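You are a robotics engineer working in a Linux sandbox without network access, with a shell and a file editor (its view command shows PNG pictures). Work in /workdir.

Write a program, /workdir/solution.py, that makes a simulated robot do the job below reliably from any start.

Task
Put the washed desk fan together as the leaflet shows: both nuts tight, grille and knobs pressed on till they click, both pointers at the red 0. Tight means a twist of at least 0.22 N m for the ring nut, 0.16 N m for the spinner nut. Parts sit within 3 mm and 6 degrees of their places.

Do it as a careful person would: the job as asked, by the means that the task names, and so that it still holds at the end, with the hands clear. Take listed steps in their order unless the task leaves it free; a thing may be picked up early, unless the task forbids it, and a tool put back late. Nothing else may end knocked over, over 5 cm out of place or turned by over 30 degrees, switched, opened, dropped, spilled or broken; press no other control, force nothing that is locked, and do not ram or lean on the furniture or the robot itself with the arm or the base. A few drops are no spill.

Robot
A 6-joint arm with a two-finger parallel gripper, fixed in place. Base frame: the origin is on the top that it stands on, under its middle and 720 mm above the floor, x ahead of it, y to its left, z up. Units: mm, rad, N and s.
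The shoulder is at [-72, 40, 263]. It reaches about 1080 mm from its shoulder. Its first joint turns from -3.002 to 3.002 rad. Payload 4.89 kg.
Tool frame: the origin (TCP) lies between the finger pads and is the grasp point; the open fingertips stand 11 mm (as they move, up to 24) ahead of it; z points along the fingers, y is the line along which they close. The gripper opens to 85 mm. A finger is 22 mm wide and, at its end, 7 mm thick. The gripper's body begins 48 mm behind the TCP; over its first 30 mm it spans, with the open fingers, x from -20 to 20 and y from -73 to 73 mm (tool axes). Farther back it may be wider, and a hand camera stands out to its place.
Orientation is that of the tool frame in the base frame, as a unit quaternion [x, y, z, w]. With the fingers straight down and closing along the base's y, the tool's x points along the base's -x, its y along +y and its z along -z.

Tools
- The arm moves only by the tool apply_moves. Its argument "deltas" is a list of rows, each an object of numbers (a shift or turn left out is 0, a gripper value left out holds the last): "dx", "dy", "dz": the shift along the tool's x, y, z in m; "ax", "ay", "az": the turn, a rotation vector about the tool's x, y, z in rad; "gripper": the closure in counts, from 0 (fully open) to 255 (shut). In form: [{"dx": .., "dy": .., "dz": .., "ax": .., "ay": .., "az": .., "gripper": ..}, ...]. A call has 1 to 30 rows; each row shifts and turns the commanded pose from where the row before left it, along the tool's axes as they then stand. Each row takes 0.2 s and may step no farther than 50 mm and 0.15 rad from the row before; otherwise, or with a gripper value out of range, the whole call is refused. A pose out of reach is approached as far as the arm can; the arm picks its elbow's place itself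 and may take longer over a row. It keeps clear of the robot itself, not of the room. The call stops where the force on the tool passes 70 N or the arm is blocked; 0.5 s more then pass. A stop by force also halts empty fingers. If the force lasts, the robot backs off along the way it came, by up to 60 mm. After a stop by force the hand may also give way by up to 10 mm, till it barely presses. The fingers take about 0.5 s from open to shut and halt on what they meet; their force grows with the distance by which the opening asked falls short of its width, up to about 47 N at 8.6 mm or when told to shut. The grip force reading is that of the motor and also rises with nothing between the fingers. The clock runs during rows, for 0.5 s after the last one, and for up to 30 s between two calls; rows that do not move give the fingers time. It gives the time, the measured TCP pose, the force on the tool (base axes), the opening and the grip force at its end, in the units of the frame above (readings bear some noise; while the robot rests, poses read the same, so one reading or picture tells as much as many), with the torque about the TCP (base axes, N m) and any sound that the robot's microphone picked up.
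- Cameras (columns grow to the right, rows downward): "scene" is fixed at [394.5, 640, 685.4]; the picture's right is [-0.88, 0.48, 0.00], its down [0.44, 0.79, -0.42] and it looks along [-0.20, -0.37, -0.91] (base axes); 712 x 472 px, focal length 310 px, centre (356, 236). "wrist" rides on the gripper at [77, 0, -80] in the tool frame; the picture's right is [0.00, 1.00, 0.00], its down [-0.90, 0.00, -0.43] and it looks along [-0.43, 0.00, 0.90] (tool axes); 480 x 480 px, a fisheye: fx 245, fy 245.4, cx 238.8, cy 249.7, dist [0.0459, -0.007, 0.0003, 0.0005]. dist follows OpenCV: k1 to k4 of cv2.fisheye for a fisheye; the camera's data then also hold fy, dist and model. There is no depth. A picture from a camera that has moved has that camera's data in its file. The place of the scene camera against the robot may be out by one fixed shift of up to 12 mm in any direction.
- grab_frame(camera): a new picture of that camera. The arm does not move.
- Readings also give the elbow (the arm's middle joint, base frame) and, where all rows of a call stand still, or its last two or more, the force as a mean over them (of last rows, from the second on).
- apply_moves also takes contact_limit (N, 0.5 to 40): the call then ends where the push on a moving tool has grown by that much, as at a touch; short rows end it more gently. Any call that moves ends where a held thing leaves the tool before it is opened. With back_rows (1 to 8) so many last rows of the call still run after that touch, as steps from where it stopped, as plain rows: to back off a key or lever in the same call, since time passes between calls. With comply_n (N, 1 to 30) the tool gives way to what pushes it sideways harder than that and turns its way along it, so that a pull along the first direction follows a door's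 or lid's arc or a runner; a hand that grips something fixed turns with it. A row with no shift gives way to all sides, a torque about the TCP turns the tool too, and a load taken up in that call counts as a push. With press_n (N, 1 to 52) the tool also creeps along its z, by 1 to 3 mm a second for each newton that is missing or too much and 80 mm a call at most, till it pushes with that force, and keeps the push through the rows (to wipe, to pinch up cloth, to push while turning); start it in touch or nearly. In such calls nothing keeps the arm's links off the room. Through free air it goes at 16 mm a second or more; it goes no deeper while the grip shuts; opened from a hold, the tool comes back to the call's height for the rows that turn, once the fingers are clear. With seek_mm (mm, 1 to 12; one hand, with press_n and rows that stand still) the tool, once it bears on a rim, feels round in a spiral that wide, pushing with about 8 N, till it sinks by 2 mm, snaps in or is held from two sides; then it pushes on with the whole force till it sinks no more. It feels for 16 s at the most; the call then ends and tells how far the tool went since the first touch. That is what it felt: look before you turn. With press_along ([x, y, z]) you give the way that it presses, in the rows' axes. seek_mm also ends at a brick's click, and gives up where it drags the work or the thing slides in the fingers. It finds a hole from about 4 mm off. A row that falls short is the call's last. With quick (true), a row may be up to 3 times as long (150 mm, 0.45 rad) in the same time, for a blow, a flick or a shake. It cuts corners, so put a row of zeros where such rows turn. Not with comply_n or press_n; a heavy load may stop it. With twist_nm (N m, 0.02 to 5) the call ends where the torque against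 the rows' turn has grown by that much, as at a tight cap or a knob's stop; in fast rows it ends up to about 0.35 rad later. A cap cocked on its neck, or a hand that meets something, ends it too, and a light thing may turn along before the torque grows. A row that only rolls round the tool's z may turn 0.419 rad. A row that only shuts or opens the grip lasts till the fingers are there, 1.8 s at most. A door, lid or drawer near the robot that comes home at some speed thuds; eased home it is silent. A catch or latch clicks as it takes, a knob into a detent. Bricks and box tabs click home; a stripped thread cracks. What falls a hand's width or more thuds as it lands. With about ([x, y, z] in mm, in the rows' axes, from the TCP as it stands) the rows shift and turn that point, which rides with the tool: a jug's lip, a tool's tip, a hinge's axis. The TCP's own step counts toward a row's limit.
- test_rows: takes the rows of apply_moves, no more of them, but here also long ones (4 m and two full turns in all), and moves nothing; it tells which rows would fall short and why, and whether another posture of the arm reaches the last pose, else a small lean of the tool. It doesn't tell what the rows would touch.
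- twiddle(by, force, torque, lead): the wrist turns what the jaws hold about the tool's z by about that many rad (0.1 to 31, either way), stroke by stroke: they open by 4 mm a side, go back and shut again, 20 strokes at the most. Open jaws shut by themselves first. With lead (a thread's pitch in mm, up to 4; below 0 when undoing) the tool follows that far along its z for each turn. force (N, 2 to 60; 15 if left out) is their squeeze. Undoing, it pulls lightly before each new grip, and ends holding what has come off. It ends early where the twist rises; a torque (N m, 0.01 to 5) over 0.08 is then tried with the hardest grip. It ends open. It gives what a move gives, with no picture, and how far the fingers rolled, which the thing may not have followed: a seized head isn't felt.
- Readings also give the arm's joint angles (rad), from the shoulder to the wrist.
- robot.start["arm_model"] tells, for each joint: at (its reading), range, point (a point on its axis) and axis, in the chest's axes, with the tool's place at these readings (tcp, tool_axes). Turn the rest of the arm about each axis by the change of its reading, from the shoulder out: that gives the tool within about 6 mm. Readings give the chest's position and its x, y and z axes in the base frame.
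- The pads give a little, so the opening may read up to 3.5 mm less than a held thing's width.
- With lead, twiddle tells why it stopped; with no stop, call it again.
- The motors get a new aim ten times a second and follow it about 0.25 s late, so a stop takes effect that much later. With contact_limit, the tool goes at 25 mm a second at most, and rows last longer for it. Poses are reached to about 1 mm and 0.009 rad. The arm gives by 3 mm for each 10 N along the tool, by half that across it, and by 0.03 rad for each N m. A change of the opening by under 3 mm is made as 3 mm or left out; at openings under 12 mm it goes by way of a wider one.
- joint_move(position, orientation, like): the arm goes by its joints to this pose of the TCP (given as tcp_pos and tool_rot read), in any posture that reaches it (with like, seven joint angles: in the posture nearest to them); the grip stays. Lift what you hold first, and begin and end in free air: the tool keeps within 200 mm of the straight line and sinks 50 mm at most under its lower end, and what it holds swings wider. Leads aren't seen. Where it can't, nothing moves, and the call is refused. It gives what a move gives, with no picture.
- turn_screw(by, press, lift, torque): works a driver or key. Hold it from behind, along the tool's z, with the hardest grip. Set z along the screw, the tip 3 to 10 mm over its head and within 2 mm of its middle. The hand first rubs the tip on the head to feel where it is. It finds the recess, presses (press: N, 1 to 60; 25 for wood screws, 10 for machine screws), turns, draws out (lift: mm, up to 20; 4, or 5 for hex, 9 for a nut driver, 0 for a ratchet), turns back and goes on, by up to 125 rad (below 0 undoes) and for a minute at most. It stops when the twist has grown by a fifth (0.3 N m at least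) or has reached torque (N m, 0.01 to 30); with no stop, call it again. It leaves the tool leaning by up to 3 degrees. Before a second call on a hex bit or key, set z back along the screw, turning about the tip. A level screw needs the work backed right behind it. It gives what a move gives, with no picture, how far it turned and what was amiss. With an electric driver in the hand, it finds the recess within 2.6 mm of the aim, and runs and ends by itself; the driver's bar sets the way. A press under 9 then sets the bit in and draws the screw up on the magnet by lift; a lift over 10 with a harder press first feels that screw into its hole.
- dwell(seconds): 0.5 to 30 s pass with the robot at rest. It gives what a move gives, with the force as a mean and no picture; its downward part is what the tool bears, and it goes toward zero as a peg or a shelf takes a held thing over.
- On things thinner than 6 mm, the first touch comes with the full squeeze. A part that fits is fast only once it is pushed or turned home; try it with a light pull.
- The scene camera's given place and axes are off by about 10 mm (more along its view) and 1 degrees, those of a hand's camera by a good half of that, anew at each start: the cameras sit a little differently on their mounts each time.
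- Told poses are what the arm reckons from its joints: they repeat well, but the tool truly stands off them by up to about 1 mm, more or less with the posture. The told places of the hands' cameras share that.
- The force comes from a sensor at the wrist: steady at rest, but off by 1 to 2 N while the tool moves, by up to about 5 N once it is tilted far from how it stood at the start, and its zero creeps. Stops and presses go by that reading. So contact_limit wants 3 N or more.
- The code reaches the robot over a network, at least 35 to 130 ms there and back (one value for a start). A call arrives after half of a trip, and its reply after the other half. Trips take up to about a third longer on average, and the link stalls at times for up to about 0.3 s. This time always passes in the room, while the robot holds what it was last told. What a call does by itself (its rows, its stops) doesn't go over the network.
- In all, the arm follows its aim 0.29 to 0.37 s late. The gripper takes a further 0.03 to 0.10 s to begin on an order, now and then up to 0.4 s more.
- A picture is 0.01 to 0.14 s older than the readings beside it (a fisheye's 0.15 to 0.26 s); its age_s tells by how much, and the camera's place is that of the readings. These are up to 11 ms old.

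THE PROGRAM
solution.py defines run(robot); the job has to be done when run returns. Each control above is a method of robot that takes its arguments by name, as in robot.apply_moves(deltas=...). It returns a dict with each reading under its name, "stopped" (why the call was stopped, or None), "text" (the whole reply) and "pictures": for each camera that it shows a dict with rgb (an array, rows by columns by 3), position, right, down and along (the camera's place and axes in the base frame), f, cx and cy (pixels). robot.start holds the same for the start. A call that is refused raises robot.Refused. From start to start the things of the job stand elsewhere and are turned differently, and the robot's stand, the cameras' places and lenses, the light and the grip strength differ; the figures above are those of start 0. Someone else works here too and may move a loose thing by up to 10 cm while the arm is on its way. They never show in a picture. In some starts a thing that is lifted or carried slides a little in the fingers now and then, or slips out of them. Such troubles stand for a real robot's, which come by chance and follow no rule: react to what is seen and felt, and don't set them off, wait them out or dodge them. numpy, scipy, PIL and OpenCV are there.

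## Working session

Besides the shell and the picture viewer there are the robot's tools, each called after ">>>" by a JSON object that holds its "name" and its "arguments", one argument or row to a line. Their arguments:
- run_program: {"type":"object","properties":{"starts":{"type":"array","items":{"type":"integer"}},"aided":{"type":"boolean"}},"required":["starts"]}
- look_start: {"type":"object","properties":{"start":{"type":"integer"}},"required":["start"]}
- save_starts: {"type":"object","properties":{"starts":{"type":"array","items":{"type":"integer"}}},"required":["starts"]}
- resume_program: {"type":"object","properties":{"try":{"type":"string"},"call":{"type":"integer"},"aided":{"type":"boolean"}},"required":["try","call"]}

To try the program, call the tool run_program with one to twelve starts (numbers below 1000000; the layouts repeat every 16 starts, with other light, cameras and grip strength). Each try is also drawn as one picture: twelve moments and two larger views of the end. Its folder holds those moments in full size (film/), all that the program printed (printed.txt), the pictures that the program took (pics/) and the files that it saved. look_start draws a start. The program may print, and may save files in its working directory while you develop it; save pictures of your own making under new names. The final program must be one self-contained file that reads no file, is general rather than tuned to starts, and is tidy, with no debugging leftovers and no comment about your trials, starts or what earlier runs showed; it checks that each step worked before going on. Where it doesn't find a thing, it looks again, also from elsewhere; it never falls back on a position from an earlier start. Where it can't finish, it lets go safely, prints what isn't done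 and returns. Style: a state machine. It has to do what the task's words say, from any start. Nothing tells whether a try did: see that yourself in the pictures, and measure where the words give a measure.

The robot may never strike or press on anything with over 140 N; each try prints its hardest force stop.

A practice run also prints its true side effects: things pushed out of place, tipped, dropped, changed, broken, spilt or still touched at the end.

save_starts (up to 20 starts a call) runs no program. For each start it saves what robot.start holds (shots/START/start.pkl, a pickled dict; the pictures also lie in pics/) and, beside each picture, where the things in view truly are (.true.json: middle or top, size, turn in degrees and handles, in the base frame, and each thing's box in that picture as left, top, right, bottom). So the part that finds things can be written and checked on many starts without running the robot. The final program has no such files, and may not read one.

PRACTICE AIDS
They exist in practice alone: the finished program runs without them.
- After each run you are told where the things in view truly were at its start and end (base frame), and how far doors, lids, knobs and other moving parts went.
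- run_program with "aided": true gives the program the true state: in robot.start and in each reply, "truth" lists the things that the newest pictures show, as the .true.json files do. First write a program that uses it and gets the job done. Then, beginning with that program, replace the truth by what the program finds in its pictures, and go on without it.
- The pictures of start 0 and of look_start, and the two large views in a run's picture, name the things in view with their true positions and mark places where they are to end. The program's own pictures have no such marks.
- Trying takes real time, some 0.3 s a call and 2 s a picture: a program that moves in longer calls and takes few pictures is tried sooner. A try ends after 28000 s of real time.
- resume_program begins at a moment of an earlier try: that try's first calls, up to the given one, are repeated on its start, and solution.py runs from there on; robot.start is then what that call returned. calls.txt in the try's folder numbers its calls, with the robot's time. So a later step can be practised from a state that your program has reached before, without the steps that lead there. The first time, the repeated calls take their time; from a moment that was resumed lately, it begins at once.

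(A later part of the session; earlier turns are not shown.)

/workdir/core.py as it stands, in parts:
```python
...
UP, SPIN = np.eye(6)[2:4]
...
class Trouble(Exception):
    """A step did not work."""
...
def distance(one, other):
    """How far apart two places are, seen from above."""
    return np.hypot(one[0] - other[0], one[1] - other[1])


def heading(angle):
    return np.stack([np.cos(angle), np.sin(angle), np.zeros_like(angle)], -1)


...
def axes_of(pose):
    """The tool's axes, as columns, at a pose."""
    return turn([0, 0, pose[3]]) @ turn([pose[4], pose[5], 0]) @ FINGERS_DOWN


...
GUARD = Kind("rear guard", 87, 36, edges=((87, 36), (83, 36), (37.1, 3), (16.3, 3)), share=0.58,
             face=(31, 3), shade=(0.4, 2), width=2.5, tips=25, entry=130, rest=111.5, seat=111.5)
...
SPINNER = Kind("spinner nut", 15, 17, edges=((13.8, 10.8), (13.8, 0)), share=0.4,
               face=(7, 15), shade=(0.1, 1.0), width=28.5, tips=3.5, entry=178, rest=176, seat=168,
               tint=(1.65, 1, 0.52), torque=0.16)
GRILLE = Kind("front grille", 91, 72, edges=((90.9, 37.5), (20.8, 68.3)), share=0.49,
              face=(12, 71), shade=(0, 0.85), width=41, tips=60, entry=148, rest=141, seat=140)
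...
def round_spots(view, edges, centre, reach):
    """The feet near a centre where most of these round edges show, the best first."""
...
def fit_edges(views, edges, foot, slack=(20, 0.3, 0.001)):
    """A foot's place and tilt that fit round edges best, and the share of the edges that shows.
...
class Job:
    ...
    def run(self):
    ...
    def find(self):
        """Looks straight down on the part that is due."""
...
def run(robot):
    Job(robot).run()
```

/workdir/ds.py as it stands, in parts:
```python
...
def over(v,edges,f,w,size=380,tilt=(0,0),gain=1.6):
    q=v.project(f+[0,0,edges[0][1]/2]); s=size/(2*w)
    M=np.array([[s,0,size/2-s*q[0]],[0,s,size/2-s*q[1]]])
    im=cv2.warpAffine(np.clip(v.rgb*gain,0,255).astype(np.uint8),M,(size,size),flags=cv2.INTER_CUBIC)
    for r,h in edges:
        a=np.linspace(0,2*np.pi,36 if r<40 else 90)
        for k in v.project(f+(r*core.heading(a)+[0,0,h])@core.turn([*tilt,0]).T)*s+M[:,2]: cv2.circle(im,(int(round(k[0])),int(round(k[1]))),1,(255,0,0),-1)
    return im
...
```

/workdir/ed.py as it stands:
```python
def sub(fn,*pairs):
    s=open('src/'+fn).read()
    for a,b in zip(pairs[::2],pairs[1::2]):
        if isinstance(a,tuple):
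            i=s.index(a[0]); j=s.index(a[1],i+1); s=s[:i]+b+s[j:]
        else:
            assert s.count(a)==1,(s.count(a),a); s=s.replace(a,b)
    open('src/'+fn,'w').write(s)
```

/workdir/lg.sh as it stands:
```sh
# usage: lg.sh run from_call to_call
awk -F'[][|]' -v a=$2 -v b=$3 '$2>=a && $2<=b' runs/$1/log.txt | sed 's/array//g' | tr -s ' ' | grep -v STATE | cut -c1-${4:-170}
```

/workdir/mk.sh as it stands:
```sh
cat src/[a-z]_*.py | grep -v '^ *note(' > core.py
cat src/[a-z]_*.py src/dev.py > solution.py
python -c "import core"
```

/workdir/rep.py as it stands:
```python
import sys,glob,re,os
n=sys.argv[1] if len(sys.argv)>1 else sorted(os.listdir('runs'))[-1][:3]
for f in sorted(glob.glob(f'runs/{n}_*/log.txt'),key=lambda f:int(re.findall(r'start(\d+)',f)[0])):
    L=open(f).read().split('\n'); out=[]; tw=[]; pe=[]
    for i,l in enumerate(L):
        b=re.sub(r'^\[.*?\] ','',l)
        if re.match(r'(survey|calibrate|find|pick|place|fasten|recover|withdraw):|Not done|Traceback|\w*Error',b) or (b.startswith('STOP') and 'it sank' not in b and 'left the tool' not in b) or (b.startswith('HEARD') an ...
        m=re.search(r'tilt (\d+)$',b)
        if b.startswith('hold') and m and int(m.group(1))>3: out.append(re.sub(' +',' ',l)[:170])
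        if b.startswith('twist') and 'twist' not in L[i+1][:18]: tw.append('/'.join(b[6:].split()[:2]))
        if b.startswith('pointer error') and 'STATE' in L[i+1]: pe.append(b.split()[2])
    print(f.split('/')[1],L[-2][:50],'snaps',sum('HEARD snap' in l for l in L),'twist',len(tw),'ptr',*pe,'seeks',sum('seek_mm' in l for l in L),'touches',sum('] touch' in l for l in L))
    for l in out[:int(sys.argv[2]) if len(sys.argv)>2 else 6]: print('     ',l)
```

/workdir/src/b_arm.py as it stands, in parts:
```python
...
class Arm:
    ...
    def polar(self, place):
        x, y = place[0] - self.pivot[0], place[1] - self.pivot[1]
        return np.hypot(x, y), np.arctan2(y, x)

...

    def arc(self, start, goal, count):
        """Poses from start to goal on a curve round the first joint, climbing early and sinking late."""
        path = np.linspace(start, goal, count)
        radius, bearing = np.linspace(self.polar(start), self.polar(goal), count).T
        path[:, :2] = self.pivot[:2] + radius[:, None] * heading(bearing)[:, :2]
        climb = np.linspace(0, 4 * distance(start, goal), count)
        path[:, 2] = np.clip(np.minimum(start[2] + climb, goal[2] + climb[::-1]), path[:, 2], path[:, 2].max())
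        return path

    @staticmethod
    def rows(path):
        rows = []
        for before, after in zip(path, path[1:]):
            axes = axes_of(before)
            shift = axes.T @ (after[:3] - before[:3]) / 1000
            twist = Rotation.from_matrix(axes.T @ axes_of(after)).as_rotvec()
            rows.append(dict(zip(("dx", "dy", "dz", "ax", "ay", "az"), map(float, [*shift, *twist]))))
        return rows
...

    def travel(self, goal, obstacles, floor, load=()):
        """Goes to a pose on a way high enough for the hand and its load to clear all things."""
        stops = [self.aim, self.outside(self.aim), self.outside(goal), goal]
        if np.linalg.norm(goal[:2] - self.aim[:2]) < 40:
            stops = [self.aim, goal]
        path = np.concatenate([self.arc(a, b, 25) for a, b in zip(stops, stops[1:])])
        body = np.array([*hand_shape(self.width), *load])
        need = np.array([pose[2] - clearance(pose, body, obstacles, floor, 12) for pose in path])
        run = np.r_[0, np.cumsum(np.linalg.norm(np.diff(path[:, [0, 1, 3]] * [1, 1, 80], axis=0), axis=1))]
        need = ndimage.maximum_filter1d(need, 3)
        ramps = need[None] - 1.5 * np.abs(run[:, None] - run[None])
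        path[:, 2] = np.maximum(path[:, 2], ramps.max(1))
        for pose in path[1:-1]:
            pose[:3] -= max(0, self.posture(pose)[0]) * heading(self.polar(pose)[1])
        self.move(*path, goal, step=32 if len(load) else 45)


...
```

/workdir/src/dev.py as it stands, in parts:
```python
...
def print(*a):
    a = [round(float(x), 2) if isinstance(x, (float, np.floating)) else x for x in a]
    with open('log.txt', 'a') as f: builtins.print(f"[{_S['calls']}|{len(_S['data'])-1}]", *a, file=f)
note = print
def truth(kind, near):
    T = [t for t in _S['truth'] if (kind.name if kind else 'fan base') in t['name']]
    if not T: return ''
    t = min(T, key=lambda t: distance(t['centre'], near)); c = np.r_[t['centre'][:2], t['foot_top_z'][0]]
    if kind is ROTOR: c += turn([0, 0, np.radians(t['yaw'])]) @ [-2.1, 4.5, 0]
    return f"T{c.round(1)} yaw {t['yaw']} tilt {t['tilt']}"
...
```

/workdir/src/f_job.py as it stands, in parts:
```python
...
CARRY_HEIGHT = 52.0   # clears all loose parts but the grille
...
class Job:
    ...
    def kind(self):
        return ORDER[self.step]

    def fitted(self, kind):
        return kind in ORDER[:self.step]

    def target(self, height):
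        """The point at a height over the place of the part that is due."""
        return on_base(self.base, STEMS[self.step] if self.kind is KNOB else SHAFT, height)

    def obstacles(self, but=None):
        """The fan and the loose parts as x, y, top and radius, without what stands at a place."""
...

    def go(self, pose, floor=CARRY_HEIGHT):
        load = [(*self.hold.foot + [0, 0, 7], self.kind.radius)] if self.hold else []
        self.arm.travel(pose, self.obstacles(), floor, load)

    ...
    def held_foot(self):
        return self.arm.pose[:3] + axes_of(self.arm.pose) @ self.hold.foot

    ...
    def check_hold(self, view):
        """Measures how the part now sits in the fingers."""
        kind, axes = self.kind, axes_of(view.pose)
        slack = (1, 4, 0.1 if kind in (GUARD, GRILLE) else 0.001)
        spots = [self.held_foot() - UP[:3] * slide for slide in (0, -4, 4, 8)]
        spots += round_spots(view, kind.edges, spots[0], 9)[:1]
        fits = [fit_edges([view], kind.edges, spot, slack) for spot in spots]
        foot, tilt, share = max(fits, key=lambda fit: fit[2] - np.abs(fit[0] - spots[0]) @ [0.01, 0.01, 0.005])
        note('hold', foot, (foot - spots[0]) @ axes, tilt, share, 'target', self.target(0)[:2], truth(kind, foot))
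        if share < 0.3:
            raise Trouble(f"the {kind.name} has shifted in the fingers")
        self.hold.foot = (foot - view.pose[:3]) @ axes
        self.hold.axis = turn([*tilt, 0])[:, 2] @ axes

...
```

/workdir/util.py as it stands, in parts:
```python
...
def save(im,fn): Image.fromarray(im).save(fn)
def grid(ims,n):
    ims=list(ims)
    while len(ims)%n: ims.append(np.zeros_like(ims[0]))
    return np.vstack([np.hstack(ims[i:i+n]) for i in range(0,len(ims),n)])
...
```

```bash
cd /workdir && sh lg.sh 035_start60 272 296 170; python - <<'EOF'
import ds,numpy as np,util
from core import *
d=ds.run('035_start60'); ims=[]
for i in (59,60,61):
    x=d[i]; v=x['view']; h=x['held']
    f,_,sh=fit_edges([v],SPINNER.edges,h,(1,4,0.001)); print(i,h,f,sh)
    ims.append(ds.over(v,SPINNER.edges,f,60,gain=1.3))
util.save(util.grid(ims,3),'pics/v.png')
EOF
```

```text
[272|57] weight 0.7
[272|57] PERTURB 5 [41.96 0.64 -0. ]
[274|58] rim [-41.73 -0.38 -0.09] 0.9
[274|58] hold [469.27 322.74 197.45] [-0.68 0.26 -0.11] [ 0. -0.] 0.64 target [426.48 320.44] T[468. 323. 199.] yaw -80.0 tilt 0
[276|59] rim [-0.3 -0.09 -0.03] 0.8
[276|59] hold [426.91 320.56 196.85] [ 0.02 -0.01 1.1 ] [ 0. -0.] 0.55 target [426.18 320.36] T[426. 320. 199.] yaw -80.0 tilt 0
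[278|60] hold [419.63 317.99 184.87] [6.75 0.56 0.21] [0. 0.] 0.58 target [426.18 320.36] T[425. 320. 187.] yaw -80.0 tilt 0
[280|61] hold [432.64 322.35 185.81] [-6.09 -0.8 -0.76] [ 0. -0.] 0.55 target [426.18 320.36] T[432. 323. 187.] yaw -80.0 tilt 0
[282|62] hold [426.09 320.36 185.73] [ 0.54 0.14 -1.32] [ 0. -0.] 0.56 target [426.18 320.36] T[426. 321. 186.] yaw -80.0 tilt 0
[286|62] touch [426.05 319.9 175.53] [0.2, -1.3, 2.7]
[288|62] turned [426.29 320.72 175.13] [0.2, 0.1, 4.4]
[289|62] pulled 0.5 [0.9, 1.1, -12.8]
[293|63] rim [-0.82 -1.08 -0.18] 0.94
[293|63] in place [425.39 319.53 175.99] [425.36 319.28 176. ] T[425. 319. 175.] yaw 154.0 tilt 0
59 [426.93 320.58 197.95] [426.79 320.52 197.07] 0.5526315789473685
60 [426.05 320.12 185.06] [425.48 319.74 186.4 ] 0.43243243243243246
61 [426.73 320.69 185.07] [426.57 320.49 185.31] 0.4166666666666667
```

View /workdir/pics/v.png

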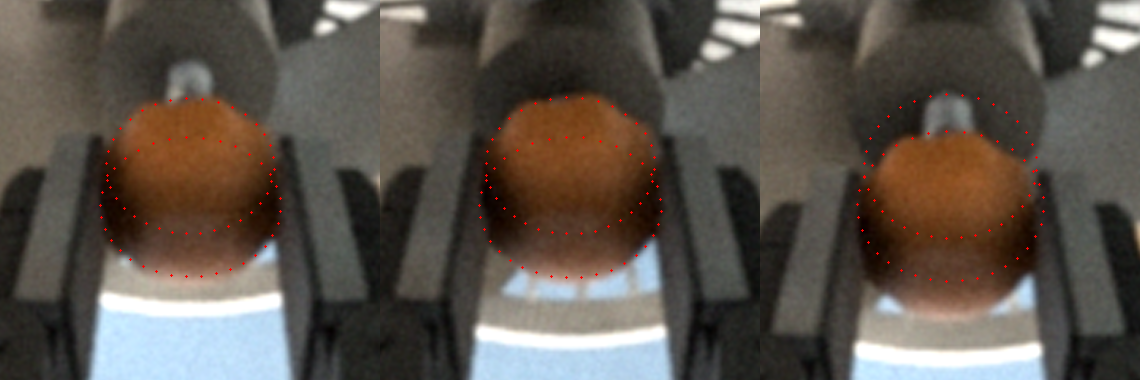

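```bash
cd /workdir && python - <<'EOF'
from ed import sub
sub('f_job.py',
('        kind, axes = self.kind, axes_of(view.pose)\n','        if share < 0.3:\n            raise Trouble(f"the {kind.name} has shifted'),
'''        kind, axes, expected = self.kind, axes_of(view.pose), self.held_foot()
        slack = (1, 4, 0.1 if kind in (GUARD, GRILLE) else 0.001)
        spots = [expected - UP[:3] * slide for slide in (0, -4, 4, 8)]
        for sag in (0, 8, 12, 16, 20) if kind is GUARD else (0,):
            spots += round_spots(view, kind.edges, expected - UP[:3] * sag, 9)[:1]
        fits = [fit_edges([view], kind.edges, spot, slack) for spot in spots]
        foot, tilt, share = max(fits, key=lambda fit: fit[2] - np.abs(fit[0] - expected) @ [0.017, 0.017, 0.005])
        note('hold', foot, (foot - expected) @ axes, tilt, share, 'target', self.target(0)[:2], truth(kind, foot))
''')
EOF
sh mk.sh
```

```text
(no output)
```

>>> {"name": "run_program", "arguments": {
  "starts": [61,62,63,64,65,66,67,68,69,70,71,72],
  "aided": true
}}

```text
start 61: the program ran to its end; ended at 997 s after 437 calls; force stops 0; side effects: none; picture: runs/036_start61/film.png
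truly, at the start (base frame, mm): desk fan base middle [472.0, 358.0, 89.0], turned -179.0 degrees; rear guard middle [816.0, 246.0, 22.0], turned -63.0 degrees; three-winged rotor middle [271.0, 418.0, 20.0], turned -163.0 degrees; pointer knob middle [863.0, 456.0, 14.0], turned 171.0 degrees; pointer knob middle [748.0, 408.0, 14.0], turned -91.0 degrees; ring nut middle [641.0, 436.0, 12.0], turned 60.0 degrees; spinner nut middle [85.0, 452.0, 13.0], turned 90.0 degrees; front grille middle [146.0, 272.0, 40.0], turned 177.0 degrees; desk fan leaflet middle [585.0, -65.0, 133.0], turned 165.0 degrees
truly, at the end (base frame, mm): desk fan base middle [472.0, 352.0, 89.0], turned 173.0 degrees; rear guard middle [466.0, 319.0, 130.0], turned -62.0 degrees; three-winged rotor middle [465.0, 324.0, 152.0], turned -179.0 degrees; pointer knob middle [524.0, 433.0, 38.0], turned 171.0 degrees; pointer knob middle [441.0, 443.0, 38.0], turned 174.0 degrees; ring nut middle [467.0, 319.0, 123.0], turned 85.0 degrees; front grille middle [466.0, 319.0, 176.0], turned 160.0 degrees; teal parts tray middle [199.0, 333.0, 7.0], turned 177.0 degrees

start 62: the program ran to its end; ended at 869 s after 351 calls; force stops 0; side effects: none; picture: runs/036_start62/film.png
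truly, at the start (base frame, mm): desk fan base middle [494.0, 343.0, 89.0], turned 180.0 degrees; rear guard middle [783.0, 234.0, 23.0], turned -113.0 degrees; three-winged rotor middle [259.0, 408.0, 20.0], turned -166.0 degrees; pointer knob middle [859.0, 403.0, 14.0], turned 168.0 degrees; pointer knob middle [702.0, 508.0, 10.0], turned -99.0 degrees; ring nut middle [663.0, 438.0, 12.0], turned -84.0 degrees; spinner nut middle [85.0, 485.0, 13.0], turned 103.0 degrees; front grille middle [127.0, 268.0, 40.0], turned 174.0 degrees; desk fan leaflet middle [537.0, -42.0, 133.0], turned 180.0 degrees; teal parts tray middle [184.0, 327.0, 7.0], turned 174.0 degrees
truly, at the end (base frame, mm): desk fan base middle [490.0, 340.0, 89.0], turned 175.0 degrees; rear guard middle [487.0, 307.0, 130.0], turned -104.0 degrees; three-winged rotor middle [485.0, 311.0, 152.0], turned 179.0 degrees; pointer knob middle [540.0, 423.0, 38.0], turned 173.0 degrees; pointer knob middle [456.0, 430.0, 38.0], turned 175.0 degrees; ring nut middle [487.0, 307.0, 123.0], turned -46.0 degrees; spinner nut middle [487.0, 307.0, 177.0], turned 40.0 degrees; front grille middle [487.0, 307.0, 176.0], turned 145.0 degrees; desk fan leaflet middle [537.0, -42.0, 133.0], turned 180.0 degrees

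start 63: the program ran to its end; ended at 912 s after 373 calls; force stops 0; side effects: none; picture: runs/036_start63/film.png
truly, at the start (base frame, mm): desk fan base middle [459.0, 348.0, 89.0], turned -178.0 degrees; rear guard middle [685.0, 279.0, 22.0], turned 80.0 degrees; three-winged rotor middle [263.0, 420.0, 20.0], turned -160.0 degrees; pointer knob middle [820.0, 367.0, 14.0], turned -116.0 degrees; pointer knob middle [788.0, 433.0, 14.0], turned -123.0 degrees; ring nut middle [704.0, 449.0, 12.0], turned 177.0 degrees; spinner nut middle [92.0, 412.0, 13.0], turned -127.0 degrees; front grille middle [147.0, 266.0, 40.0], turned 180.0 degrees; desk fan leaflet middle [542.0, -21.0, 133.0], turned 165.0 degrees; blue parts tray middle [761.0, 325.0, 7.0], turned 177.0 degrees
truly, at the end (base frame, mm): desk fan base middle [456.0, 345.0, 89.0], turned 178.0 degrees; rear guard middle [455.0, 311.0, 130.0], turned 92.0 degrees; three-winged rotor middle [453.0, 316.0, 152.0], turned -179.0 degrees; pointer knob middle [417.0, 433.0, 38.0], turned 176.0 degrees; pointer knob middle [501.0, 430.0, 38.0], turned 178.0 degrees; ring nut middle [454.0, 311.0, 123.0], turned -134.0 degrees; spinner nut middle [454.0, 311.0, 177.0], turned 76.0 degrees; front grille middle [455.0, 311.0, 176.0], turned 163.0 degrees; desk fan leaflet middle [542.0, -21.0, 133.0], turned 165.0 degrees; teal parts tray middle [197.0, 331.0, 7.0], turned 180.0 degrees

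start 64: the program ran to its end; ended at 965 s after 425 calls; force stops 0; side effects: none; picture: runs/036_start64/film.png
truly, at the start (base frame, mm): desk fan base middle [475.0, 361.0, 89.0], turned -180.0 degrees; rear guard middle [809.0, 251.0, 22.0], turned 22.0 degrees; three-winged rotor middle [266.0, 403.0, 20.0], turned -166.0 degrees; pointer knob middle [794.0, 396.0, 14.0], turned -177.0 degrees; pointer knob middle [728.0, 437.0, 14.0], turned 117.0 degrees; ring nut middle [657.0, 468.0, 12.0], turned -160.0 degrees; spinner nut middle [118.0, 391.0, 13.0], turned -171.0 degrees; front grille middle [133.0, 263.0, 40.0], turned 174.0 degrees; teal parts tray middle [190.0, 322.0, 7.0], turned 174.0 degrees
truly, at the end (base frame, mm): desk fan base middle [473.0, 357.0, 89.0], turned 178.0 degrees; rear guard middle [472.0, 324.0, 130.0], turned 34.0 degrees; three-winged rotor middle [470.0, 328.0, 152.0], turned -178.0 degrees; pointer knob middle [518.0, 442.0, 38.0], turned 178.0 degrees; pointer knob middle [434.0, 445.0, 38.0], turned 177.0 degrees; ring nut middle [472.0, 324.0, 123.0], turned 97.0 degrees; spinner nut middle [472.0, 324.0, 177.0], turned 106.0 degrees; front grille middle [472.0, 324.0, 176.0], turned 147.0 degrees; blue parts tray middle [732.0, 337.0, 7.0], turned 180.0 degrees; teal parts tray middle [190.0, 322.0, 7.0], turned 174.0 degrees

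start 65: the program ran to its end; ended at 984 s after 402 calls; force stops 0; side effects: none; picture: runs/036_start65/film.png
truly, at the start (base frame, mm): desk fan base middle [479.0, 369.0, 89.0], turned -175.0 degrees; rear guard middle [697.0, 303.0, 22.0], turned -178.0 degrees; three-winged rotor middle [248.0, 423.0, 20.0], turned -164.0 degrees; pointer knob middle [834.0, 376.0, 14.0], turned 107.0 degrees; pointer knob middle [732.0, 464.0, 14.0], turned -144.0 degrees; ring nut middle [662.0, 469.0, 12.0], turned 5.0 degrees; spinner nut middle [110.0, 428.0, 13.0], turned -52.0 degrees; front grille middle [121.0, 277.0, 40.0], turned 176.0 degrees; desk fan leaflet middle [538.0, -30.0, 133.0], turned 166.0 degrees
truly, at the end (base frame, mm): desk fan base middle [478.0, 365.0, 89.0], turned 178.0 degrees; rear guard middle [477.0, 330.0, 130.0], turned -169.0 degrees; three-winged rotor middle [475.0, 336.0, 152.0], turned -177.0 degrees; pointer knob middle [439.0, 452.0, 38.0], turned 178.0 degrees; pointer knob middle [523.0, 450.0, 38.0], turned 178.0 degrees; ring nut middle [477.0, 331.0, 123.0], turned -35.0 degrees; front grille middle [477.0, 330.0, 176.0], turned 150.0 degrees; blue parts tray middle [756.0, 351.0, 7.0], turned -178.0 degrees; desk fan leaflet middle [538.0, -30.0, 133.0], turned 166.0 degrees

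start 66: the program ran to its end; ended at 925 s after 355 calls; force stops 0; side effects: none; picture: runs/036_start66/film.png
truly, at the start (base frame, mm): desk fan base middle [466.0, 325.0, 89.0], turned 177.0 degrees; rear guard middle [766.0, 272.0, 22.0], turned -146.0 degrees; three-winged rotor middle [255.0, 432.0, 20.0], turned -160.0 degrees; pointer knob middle [906.0, 425.0, 14.0], turned -69.0 degrees; pointer knob middle [765.0, 441.0, 14.0], turned -51.0 degrees; ring nut middle [708.0, 491.0, 12.0], turned 89.0 degrees; spinner nut middle [117.0, 461.0, 13.0], turned 109.0 degrees; front grille middle [137.0, 279.0, 40.0], turned 180.0 degrees; desk fan leaflet middle [455.0, -81.0, 133.0], turned 166.0 degrees; blue parts tray middle [769.0, 348.0, 7.0], turned 176.0 degrees
truly, at the end (base frame, mm): desk fan base middle [461.0, 319.0, 89.0], turned 173.0 degrees; rear guard middle [456.0, 286.0, 130.0], turned -146.0 degrees; three-winged rotor middle [455.0, 291.0, 152.0], turned 178.0 degrees; pointer knob middle [514.0, 400.0, 38.0], turned 173.0 degrees; pointer knob middle [430.0, 410.0, 38.0], turned 174.0 degrees; ring nut middle [457.0, 286.0, 123.0], turned 12.0 degrees; spinner nut middle [457.0, 286.0, 177.0], turned 25.0 degrees; front grille middle [456.0, 286.0, 176.0], turned 150.0 degrees; teal parts tray middle [188.0, 344.0, 7.0], turned 180.0 degrees; desk fan leaflet middle [455.0, -81.0, 133.0], turned 166.0 degrees

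start 67: the program ran to its end; ended at 954 s after 429 calls; force stops 0; side effects: none; picture: runs/036_start67/film.png
truly, at the start (base frame, mm): desk fan base middle [477.0, 268.0, 89.0], turned 176.0 degrees; rear guard middle [813.0, 180.0, 23.0], turned -164.0 degrees; three-winged rotor middle [258.0, 400.0, 20.0], turned -158.0 degrees; pointer knob middle [859.0, 408.0, 14.0], turned 177.0 degrees; pointer knob middle [667.0, 403.0, 14.0], turned 145.0 degrees; ring nut middle [647.0, 284.0, 12.0], turned 108.0 degrees; spinner nut middle [57.0, 434.0, 13.0], turned 158.0 degrees; front grille middle [147.0, 242.0, 40.0], turned -178.0 degrees; teal parts tray middle [194.0, 309.0, 7.0], turned -178.0 degrees
truly, at the end (base frame, mm): desk fan base middle [474.0, 266.0, 89.0], turned 169.0 degrees; rear guard middle [467.0, 233.0, 130.0], turned -162.0 degrees; three-winged rotor middle [467.0, 238.0, 152.0], turned 171.0 degrees; pointer knob middle [448.0, 358.0, 38.0], turned 168.0 degrees; pointer knob middle [531.0, 343.0, 38.0], turned 169.0 degrees; ring nut middle [468.0, 233.0, 123.0], turned 148.0 degrees; spinner nut middle [468.0, 233.0, 177.0], turned 171.0 degrees; front grille middle [467.0, 233.0, 176.0], turned 165.0 degrees; desk fan leaflet middle [424.0, -51.0, 133.0], turned 176.0 degrees; teal parts tray middle [194.0, 309.0, 7.0], turned -178.0 degrees

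start 68: the program ran to its end; ended at 966 s after 378 calls; force stops 0; side effects: none; picture: runs/036_start68/film.png
truly, at the start (base frame, mm): desk fan base middle [453.0, 360.0, 89.0], turned 179.0 degrees; rear guard middle [798.0, 276.0, 22.0], turned 179.0 degrees; three-winged rotor middle [259.0, 420.0, 20.0], turned -161.0 degrees; pointer knob middle [898.0, 421.0, 14.0], turned 154.0 degrees; pointer knob middle [842.0, 438.0, 14.0], turned 64.0 degrees; ring nut middle [672.0, 370.0, 12.0], turned 173.0 degrees; spinner nut middle [64.0, 415.0, 13.0], turned 97.0 degrees; front grille middle [141.0, 268.0, 40.0], turned 179.0 degrees; teal parts tray middle [192.0, 332.0, 7.0], turned 179.0 degrees
truly, at the end (base frame, mm): desk fan base middle [451.0, 354.0, 89.0], turned 174.0 degrees; rear guard middle [448.0, 320.0, 130.0], turned -173.0 degrees; three-winged rotor middle [445.0, 325.0, 152.0], turned -178.0 degrees; pointer knob middle [418.0, 444.0, 38.0], turned 173.0 degrees; pointer knob middle [502.0, 435.0, 38.0], turned 174.0 degrees; ring nut middle [447.0, 321.0, 123.0], turned -134.0 degrees; spinner nut middle [447.0, 321.0, 177.0], turned 136.0 degrees; front grille middle [448.0, 320.0, 176.0], turned 164.0 degrees; desk fan leaflet middle [566.0, 23.0, 133.0], turned 173.0 degrees; teal parts tray middle [192.0, 332.0, 7.0], turned 179.0 degrees

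start 69: the program ran to its end; ended at 1053 s after 438 calls; force stops 0; side effects: none; picture: runs/036_start69/film.png
truly, at the start (base frame, mm): desk fan base middle [464.0, 330.0, 89.0], turned 179.0 degrees; rear guard middle [830.0, 264.0, 22.0], turned -90.0 degrees; three-winged rotor middle [267.0, 439.0, 20.0], turned -164.0 degrees; pointer knob middle [878.0, 491.0, 14.0], turned -48.0 degrees; pointer knob middle [782.0, 482.0, 14.0], turned -116.0 degrees; ring nut middle [656.0, 382.0, 12.0], turned 7.0 degrees; spinner nut middle [115.0, 434.0, 13.0], turned -23.0 degrees; front grille middle [140.0, 294.0, 40.0], turned 176.0 degrees; teal parts tray middle [194.0, 355.0, 7.0], turned 176.0 degrees
truly, at the end (base frame, mm): desk fan base middle [459.0, 325.0, 89.0], turned 173.0 degrees; rear guard middle [455.0, 292.0, 130.0], turned -76.0 degrees; three-winged rotor middle [454.0, 296.0, 152.0], turned 179.0 degrees; pointer knob middle [511.0, 406.0, 38.0], turned 173.0 degrees; pointer knob middle [428.0, 416.0, 38.0], turned 172.0 degrees; ring nut middle [455.0, 292.0, 123.0], turned 42.0 degrees; spinner nut middle [455.0, 292.0, 177.0], turned -114.0 degrees; front grille middle [455.0, 292.0, 176.0], turned 146.0 degrees; desk fan leaflet middle [442.0, -15.0, 133.0], turned 172.0 degrees; teal parts tray middle [194.0, 355.0, 7.0], turned 176.0 degrees

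start 70: the program ran to its end; ended at 1025 s after 416 calls; force stops 0; side effects: none; picture: runs/036_start70/film.png
truly, at the start (base frame, mm): desk fan base middle [470.0, 338.0, 89.0], turned -172.0 degrees; rear guard middle [810.0, 272.0, 22.0], turned -175.0 degrees; three-winged rotor middle [248.0, 437.0, 20.0], turned -158.0 degrees; pointer knob middle [834.0, 472.0, 14.0], turned 86.0 degrees; pointer knob middle [781.0, 437.0, 14.0], turned 25.0 degrees; ring nut middle [692.0, 396.0, 12.0], turned -83.0 degrees; spinner nut middle [74.0, 434.0, 13.0], turned -151.0 degrees; front grille middle [136.0, 280.0, 40.0], turned -178.0 degrees; teal parts tray middle [184.0, 346.0, 7.0], turned -178.0 degrees
truly, at the end (base frame, mm): desk fan base middle [470.0, 335.0, 89.0], turned -179.0 degrees; rear guard middle [472.0, 301.0, 130.0], turned -166.0 degrees; three-winged rotor middle [469.0, 305.0, 152.0], turned -180.0 degrees; pointer knob middle [426.0, 420.0, 38.0], turned -178.0 degrees; pointer knob middle [510.0, 422.0, 38.0], turned -178.0 degrees; ring nut middle [471.0, 301.0, 123.0], turned -27.0 degrees; spinner nut middle [471.0, 301.0, 177.0], turned 61.0 degrees; front grille middle [472.0, 301.0, 176.0], turned 162.0 degrees; desk fan leaflet middle [462.0, -10.0, 133.0], turned -176.0 degrees

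start 71: the program ran to its end; ended at 880 s after 355 calls; force stops 0; side effects: none; picture: runs/036_start71/film.png
truly, at the start (base frame, mm): desk fan base middle [470.0, 345.0, 89.0], turned 174.0 degrees; rear guard middle [824.0, 283.0, 22.0], turned 126.0 degrees; three-winged rotor middle [263.0, 441.0, 20.0], turned -159.0 degrees; pointer knob middle [818.0, 449.0, 14.0], turned -176.0 degrees; pointer knob middle [767.0, 506.0, 14.0], turned 146.0 degrees; ring nut middle [683.0, 488.0, 12.0], turned -162.0 degrees; spinner nut middle [109.0, 481.0, 13.0], turned -14.0 degrees; front grille middle [149.0, 286.0, 40.0], turned -179.0 degrees; teal parts tray middle [197.0, 352.0, 7.0], turned -179.0 degrees
truly, at the end (base frame, mm): desk fan base middle [467.0, 340.0, 89.0], turned 170.0 degrees; rear guard middle [462.0, 307.0, 130.0], turned 125.0 degrees; three-winged rotor middle [460.0, 312.0, 152.0], turned 180.0 degrees; pointer knob middle [524.0, 418.0, 38.0], turned 170.0 degrees; pointer knob middle [441.0, 433.0, 38.0], turned 170.0 degrees; ring nut middle [462.0, 307.0, 123.0], turned 103.0 degrees; spinner nut middle [462.0, 307.0, 177.0], turned -99.0 degrees; front grille middle [462.0, 307.0, 176.0], turned 153.0 degrees; desk fan leaflet middle [451.0, 2.0, 133.0], turned -175.0 degrees; teal parts tray middle [197.0, 352.0, 7.0], turned -179.0 degrees

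start 72: the program ran to its end; ended at 963 s after 396 calls; force stops 0; side effects: none; picture: runs/036_start72/film.png
truly, at the start (base frame, mm): desk fan base middle [452.0, 349.0, 89.0], turned 179.0 degrees; rear guard middle [692.0, 269.0, 22.0], turned 54.0 degrees; three-winged rotor middle [249.0, 423.0, 20.0], turned -163.0 degrees; pointer knob middle [871.0, 436.0, 14.0], turned -80.0 degrees; pointer knob middle [739.0, 454.0, 14.0], turned 168.0 degrees; ring nut middle [656.0, 468.0, 12.0], turned 140.0 degrees; spinner nut middle [55.0, 463.0, 13.0], turned -65.0 degrees; front grille middle [124.0, 276.0, 40.0], turned 177.0 degrees; teal parts tray middle [177.0, 338.0, 7.0], turned 177.0 degrees
truly, at the end (base frame, mm): desk fan base middle [448.0, 345.0, 89.0], turned 173.0 degrees; rear guard middle [443.0, 312.0, 130.0], turned 52.0 degrees; three-winged rotor middle [441.0, 316.0, 152.0], turned -179.0 degrees; pointer knob middle [500.0, 425.0, 38.0], turned 174.0 degrees; pointer knob middle [417.0, 436.0, 38.0], turned 172.0 degrees; ring nut middle [443.0, 312.0, 123.0], turned 45.0 degrees; spinner nut middle [443.0, 312.0, 177.0], turned -45.0 degrees; front grille middle [443.0, 312.0, 176.0], turned 150.0 degrees; teal parts tray middle [177.0, 338.0, 7.0], turned 177.0 degrees
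```

```bash
cd /workdir && python rep.py 036 8; grep -h "STOP.*left the tool" runs/036*/log.txt | sed 's/the held thing left.*measured//'; grep -h -B2 "pulled" runs/03[2356]*/log.txt | grep -E "pulled" | awk '{print ($3<2.5)}' | sort | uniq -c
```

```text
036_start61 [437|79] The fan is put together. snaps 3 twist 18 ptr 2.11 -1.34 seeks 1 touches 7
036_start62 [351|68] The fan is put together. snaps 3 twist 7 ptr 1.96 -0.5 seeks 1 touches 7
036_start63 [373|70] The fan is put together. snaps 3 twist 7 ptr -0.43 1.26 seeks 2 touches 8
036_start64 [425|80] The fan is put together. snaps 3 twist 13 ptr 0.61 1.07 seeks 1 touches 7
      [112|28] place: stopped in row 4: the held thing left the tool; the commanded pose is now the m
036_start65 [402|76] The fan is put together. snaps 3 twist 9 ptr 0.06 0.19 seeks 1 touches 7
      [27|11] pick: the knob is no longer where it was
036_start66 [355|69] The fan is put together. snaps 3 twist 8 ptr -0.61 -1.16 seeks 1 touches 7
036_start67 [429|81] The fan is put together. snaps 3 twist 9 ptr 1.08 1.71 seeks 1 touches 7
      [367|65] pick: the front grille is no longer where it was
036_start68 [378|70] The fan is put together. snaps 3 twist 7 ptr -0.65 0.33 seeks 1 touches 7
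036_start69 [438|91] The fan is put together. snaps 3 twist 10 ptr 0.87 1.1 seeks 2 touches 7
      [66|19] pick: the knob is no longer where it was
      [131|35] place: stopped in row 8: the held thing left the tool; the commanded pose is now the m
      [153|41] place: stopped in row 7: the held thing left the tool; the commanded pose is now the m
036_start70 [416|80] The fan is put together. snaps 3 twist 13 ptr -1.23 -1.38 seeks 1 touches 7
      [368|70] pick: the front grille is no longer where it was
036_start71 [355|68] The fan is put together. snaps 3 twist 8 ptr 0.66 -0.07 seeks 1 touches 7
036_start72 [396|79] The fan is put together. snaps 3 twist 9 ptr -0.92 0.88 seeks 1 touches 7
      [78|20] pick: the knob is no longer where it was
[112|28] STOP stopped in row 4:  one [754.0, 367.3, 129.7]
[131|35] STOP stopped in row 8:  one [805.3, 359.0, 246.7]
[153|41] STOP stopped in row 7:  one [824.7, 393.3, 218.8]
      5 0
     37 1
```

```bash
cd /workdir && python - <<'EOF'
import glob,re,numpy as np,collections
n=collections.Counter()
for f in sorted(glob.glob('/workdir/runs/0[23]*/log.txt')):
    st=None; L=open(f).read().split('\n'); r=f.split('/')[-2]; n[r[:3]]+=1; foot=''
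    for i,l in enumerate(L):
        m=re.search(r'STATE \w+ (\d)',l)
        if m: st=m.group(1)
        if '] foot' in l: foot=l[l.find('T['):]
        if 'STOP' in l and 'left the tool' in l:
            nx=next((k[k.find('T['):] for k in L[i:] if '] foot' in k),'')
            print(r,st,re.search(r'row \d+',l).group(),l[l.rfind('['):],re.sub(' +',' ',foot+' -> '+nx),[k[-20:] for k in L[i-2:i+4] if 'HEARD' in k])
print(n)
EOF
```

```text
027_start12 4 row 1 [430.6, 322.5, 237.0] T[210.5 427.5 4. ] yaw -160.0 tilt 0 ->  []
027_start19 4 row 7 [325.1, 364.9, 183.5] T[260.6 396.6 4. ] yaw -158.0 tilt 0 -> T[275.3 371.6 4. ] yaw -177.0 tilt 0 []
027_start22 2 row 5 [796.1, 363.7, 102.2] T[810. 272. 4.] yaw -175.0 tilt 0 -> T[810. 277. 4.] yaw -176.0 tilt 0 []
027_start22 2 row 5 [785.3, 370.5, 101.7] T[810. 277. 4.] yaw -176.0 tilt 0 -> T[799. 268. 4.] yaw -175.0 tilt 0 []
027_start25 4 row 5 [277.9, 416.4, 159.6] T[252.6 423.6 4. ] yaw -158.0 tilt 0 -> T[254.4 406.4 4. ] yaw -162.0 tilt 0 []
031_start12 4 row 6 [247.8, 417.7, 165.1] T[210.5 427.5 4. ] yaw -160.0 tilt 0 -> T[213.6 425.6 4. ] yaw -159.0 tilt 0 []
031_start12 4 row 8 [280.2, 406.5, 209.9] T[213.6 425.6 4. ] yaw -159.0 tilt 0 -> T[245.2 417.2 -2. ] yaw -165.0 tilt 5 ['[257|54] HEARD thud']
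031_start17 6 row 6 [143.2, 377.6, 140.6] T[121. 277. 4.] yaw 176.0 tilt 0 -> T[127. 307. 4.] yaw 176.0 tilt 0 []
031_start17 6 row 10 [469.9, 334.4, 287.4] T[477. 333. 141.] yaw 150.0 tilt 0 ->  []
033_start51 4 row 5 [298.3, 379.8, 137.0] T[261.6 396.6 4. ] yaw -158.0 tilt 0 -> T[254.6 399.6 4. ] yaw -159.0 tilt 0 []
034_start56 2 row 5 [731.4, 343.1, 159.8] T[692. 269. 4.] yaw 54.0 tilt 0 -> T[693. 276. 4.] yaw 49.0 tilt 0 []
034_start57 6 row 8 [137.6, 269.6, 99.4] T[138. 270. 4.] yaw -178.0 tilt 0 -> T[138. 261. 4.] yaw -178.0 tilt 0 []
035_start57 2 row 4 [783.8, 312.9, 140.0] T[760. 236. 4.] yaw -2.0 tilt 0 -> T[765. 236. 4.] yaw 3.0 tilt 0 []
036_start64 2 row 4 [754.0, 367.3, 129.7] T[730. 287. 4.] yaw 22.0 tilt 0 -> T[736. 289. 4.] yaw 26.0 tilt 0 []
036_start69 2 row 8 [805.3, 359.0, 246.7] T[830. 264. 4.] yaw -90.0 tilt 0 -> T[824. 312. 4.] yaw -87.0 tilt 0 []
036_start69 2 row 7 [824.7, 393.3, 218.8] T[824. 312. 4.] yaw -87.0 tilt 0 -> T[825. 350. 4.] yaw -79.0 tilt 0 []
Counter({'036': 12, '027': 10, '031': 10, '032': 10, '033': 10, '024': 8, '022': 6, '023': 6, '035': 6, '034': 4, '020': 1, '021': 1})
```

```bash
cd /workdir && python - <<'EOF'
from ed import sub
sub('b_arm.py',
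('    def arc(self','    @staticmethod'),
'''    def arc(self, start, goal, count, slope=0.0):
        """Poses on a curve round the first joint; with a steep slope it climbs early and sinks late."""
        path = np.linspace(start, goal, count)
        radius, bearing = np.linspace(self.polar(start), self.polar(goal), count).T
        path[:, :2] = self.pivot[:2] + radius[:, None] * heading(bearing)[:, :2]
        climb = np.linspace(0, slope * distance(start, goal), count)
        path[:, 2] = np.clip(np.minimum(start[2] + climb, goal[2] + climb[::-1]), path[:, 2], path[:, 2].max())
        return path

''',
'def travel(self, goal, obstacles, floor, load=()):','def travel(self, goal, obstacles, floor, load, slope):',
'self.arc(a, b, 25)','self.arc(a, b, 25, slope)')
sub('f_job.py',
'''    def go(self, pose, floor=CARRY_HEIGHT):
''','''    def go(self, pose, floor=CARRY_HEIGHT):
        """Moves through free air, giving the fan a wide berth once its guard is on."""
''',
'self.obstacles(), floor, load)','self.obstacles(), floor, load, slope=4 * self.fitted(GUARD))')
EOF
sh mk.sh; grep -E "twist|screw" runs/036_start61/log.txt | sed 's/  */ /g' | cut -c1-200
```

```text
[162|35] screw [470.6 323.4 146.6 0.41 -0.01 -0.01] None 12.57
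[165|36] screw [469.4 322.1 144.5 0.42 0.01 -0. ] None 12.57
[168|37] screw [469.3 322.2 142.6 0.41 0. -0. ] None 12.57
[171|38] screw [468. 321.8 142.5 0.33 0. 0. ] the twist at the wrist rose to the torque asked for 0.0
[177|40] twist 0.04 False T[469. 322. 115.] yaw 108.0 tilt 0 T[470. 356. 0.] yaw 179.0 tilt 0
[179|41] twist 0.41 -0.31 T[469. 322. 115.] yaw 105.0 tilt 0 T[470. 356. 0.] yaw 179.0 tilt 0
[187|42] twist 0.26 -0.32 T[469. 322. 115.] yaw 103.0 tilt 0 T[470. 355. 0.] yaw 179.0 tilt 0
[195|43] twist 0.64 -0.75 T[469. 322. 115.] yaw 101.0 tilt 0 T[470. 355. 0.] yaw 179.0 tilt 0
[203|44] twist 0.53 -0.17 T[469. 321. 115.] yaw 99.0 tilt 0 T[470. 355. 0.] yaw 179.0 tilt 0
[211|45] twist 0.64 -0.22 T[469. 321. 115.] yaw 99.0 tilt 0 T[470. 355. 0.] yaw 179.0 tilt 0
[219|46] twist 0.12 -0.23 T[469. 322. 115.] yaw 99.0 tilt 0 T[470. 355. 0.] yaw 179.0 tilt 0
[227|47] twist 0.06 -0.03 T[470. 322. 115.] yaw 100.0 tilt 0 T[470. 355. 0.] yaw 179.0 tilt 0
[235|48] twist 0.39 -0.08 T[470. 322. 115.] yaw 101.0 tilt 0 T[470. 355. 0.] yaw 179.0 tilt 0
[243|49] twist 0.63 -0.26 T[470. 322. 115.] yaw 99.0 tilt 0 T[470. 355. 0.] yaw 179.0 tilt 0
[251|50] twist 0.69 -0.88 T[469. 321. 115.] yaw 97.0 tilt 0 T[470. 355. 0.] yaw 178.0 tilt 0
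[259|51] twist 0.87 -0.8 T[470. 321. 115.] yaw 94.0 tilt 0 T[471. 354. 0.] yaw 177.0 tilt 0
[267|51] screw [467.2 320.3 142.3 -0.24 -0. -0. ] the twist at the wrist rose to the torque asked for 0.0
[273|53] twist 0.18 False T[468. 320. 115.] yaw 89.0 tilt 0 T[470. 354. 0.] yaw 177.0 tilt 0
[275|54] twist 0.69 -0.05 T[468. 320. 115.] yaw 89.0 tilt 0 T[470. 354. 0.] yaw 177.0 tilt 0
[283|55] twist 0.84 -0.64 T[468. 320. 115.] yaw 88.0 tilt 0 T[470. 353. 0.] yaw 176.0 tilt 0
[291|56] twist 0.67 -3.11 T[468. 320. 115.] yaw 85.0 tilt 0 T[472. 353. 0.] yaw 173.0 tilt 0
[367|67] screw [467.5 319. 200.6 0.41 0.02 -0. ] None 12.57
[370|68] screw [467.3 318.9 198.8 0.41 0.01 0.01] None 12.57
[373|69] screw [467.1 318.6 196.9 0.61 0.01 0. ] the twist at the wrist rose to the torque asked for 9.76
[379|71] twist 0.01 False T[467. 319. 168.] yaw -28.0 tilt 0 T[472. 352. 0.] yaw 173.0 tilt 0
[381|72] twist 0.28 0.08 T[467. 319. 168.] yaw -30.0 tilt 0 T[472. 352. 0.] yaw 173.0 tilt 0
```

```bash
cd /workdir && wc -l core.py; awk 'length>120 {print FILENAME": "FNR": "length}' core.py; python -m pyflakes core.py 2>&1 | head; grep -n -i -E "note|truth|debug|pickle|open\(|start [0-9]|trial" core.py; python - <<'EOF'
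import ast,collections
src=open('core.py').read(); t=ast.parse(src)
loads=collections.Counter(n.id for n in ast.walk(t) if isinstance(n,ast.Name) and isinstance(n.ctx,ast.Load))
attrs=collections.Counter(n.attr for n in ast.walk(t) if isinstance(n,ast.Attribute) and isinstance(n.ctx,ast.Load))
for f in ast.walk(t):
    if isinstance(f,ast.FunctionDef):
        if not (loads[f.name] or attrs[f.name]) and not f.name.startswith('__'): print('unused def',f.name)
        st={n.id for n in ast.walk(f) if isinstance(n,ast.Name) and isinstance(n.ctx,ast.Store)}|{a.arg for a in f.args.args}
        ld={n.id for n in ast.walk(f) if isinstance(n,ast.Name) and isinstance(n.ctx,ast.Load)}
        if st-ld-{'_','self'}: print(f.name,'unused',st-ld-{'_','self'})
        if not ast.get_docstring(f): print('nodoc',f.name,end='; ')
for n in t.body:
    if isinstance(n,ast.Assign):
        for m in ast.walk(n.targets[0]):
            if isinstance(m,ast.Name) and not loads[m.id]: print('unused const',m.id)
for n in ast.walk(t):
    if isinstance(n,ast.Attribute) and isinstance(n.ctx,ast.Store) and not attrs[n.attr]: print('unused attr',n.attr)
EOF
```

```text
1185 core.py
core.py: 635: 121
python3.13: No module named pyflakes
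nodoc wrap; nodoc heading; nodoc turn; pose_of unused {'y', 'x'}
nodoc disc; nodoc blur; nodoc digit_errors; nodoc run; nodoc __init__; nodoc pose; nodoc width; nodoc polar; nodoc easy; nodoc outside; nodoc rows; nodoc grip; nodoc __init__; nodoc set_mount; nodoc project; nodoc hide_fingers; nodoc outline; nodoc __init__; nodoc run; nodoc kind; nodoc fitted; nodoc look; nodoc place_lookout; nodoc look_at_place; nodoc confirm_fan; nodoc choose_grasp; nodoc holding; nodoc held_foot; nodoc let_go; nodoc errors; nodoc misses; nodoc errors; 
```

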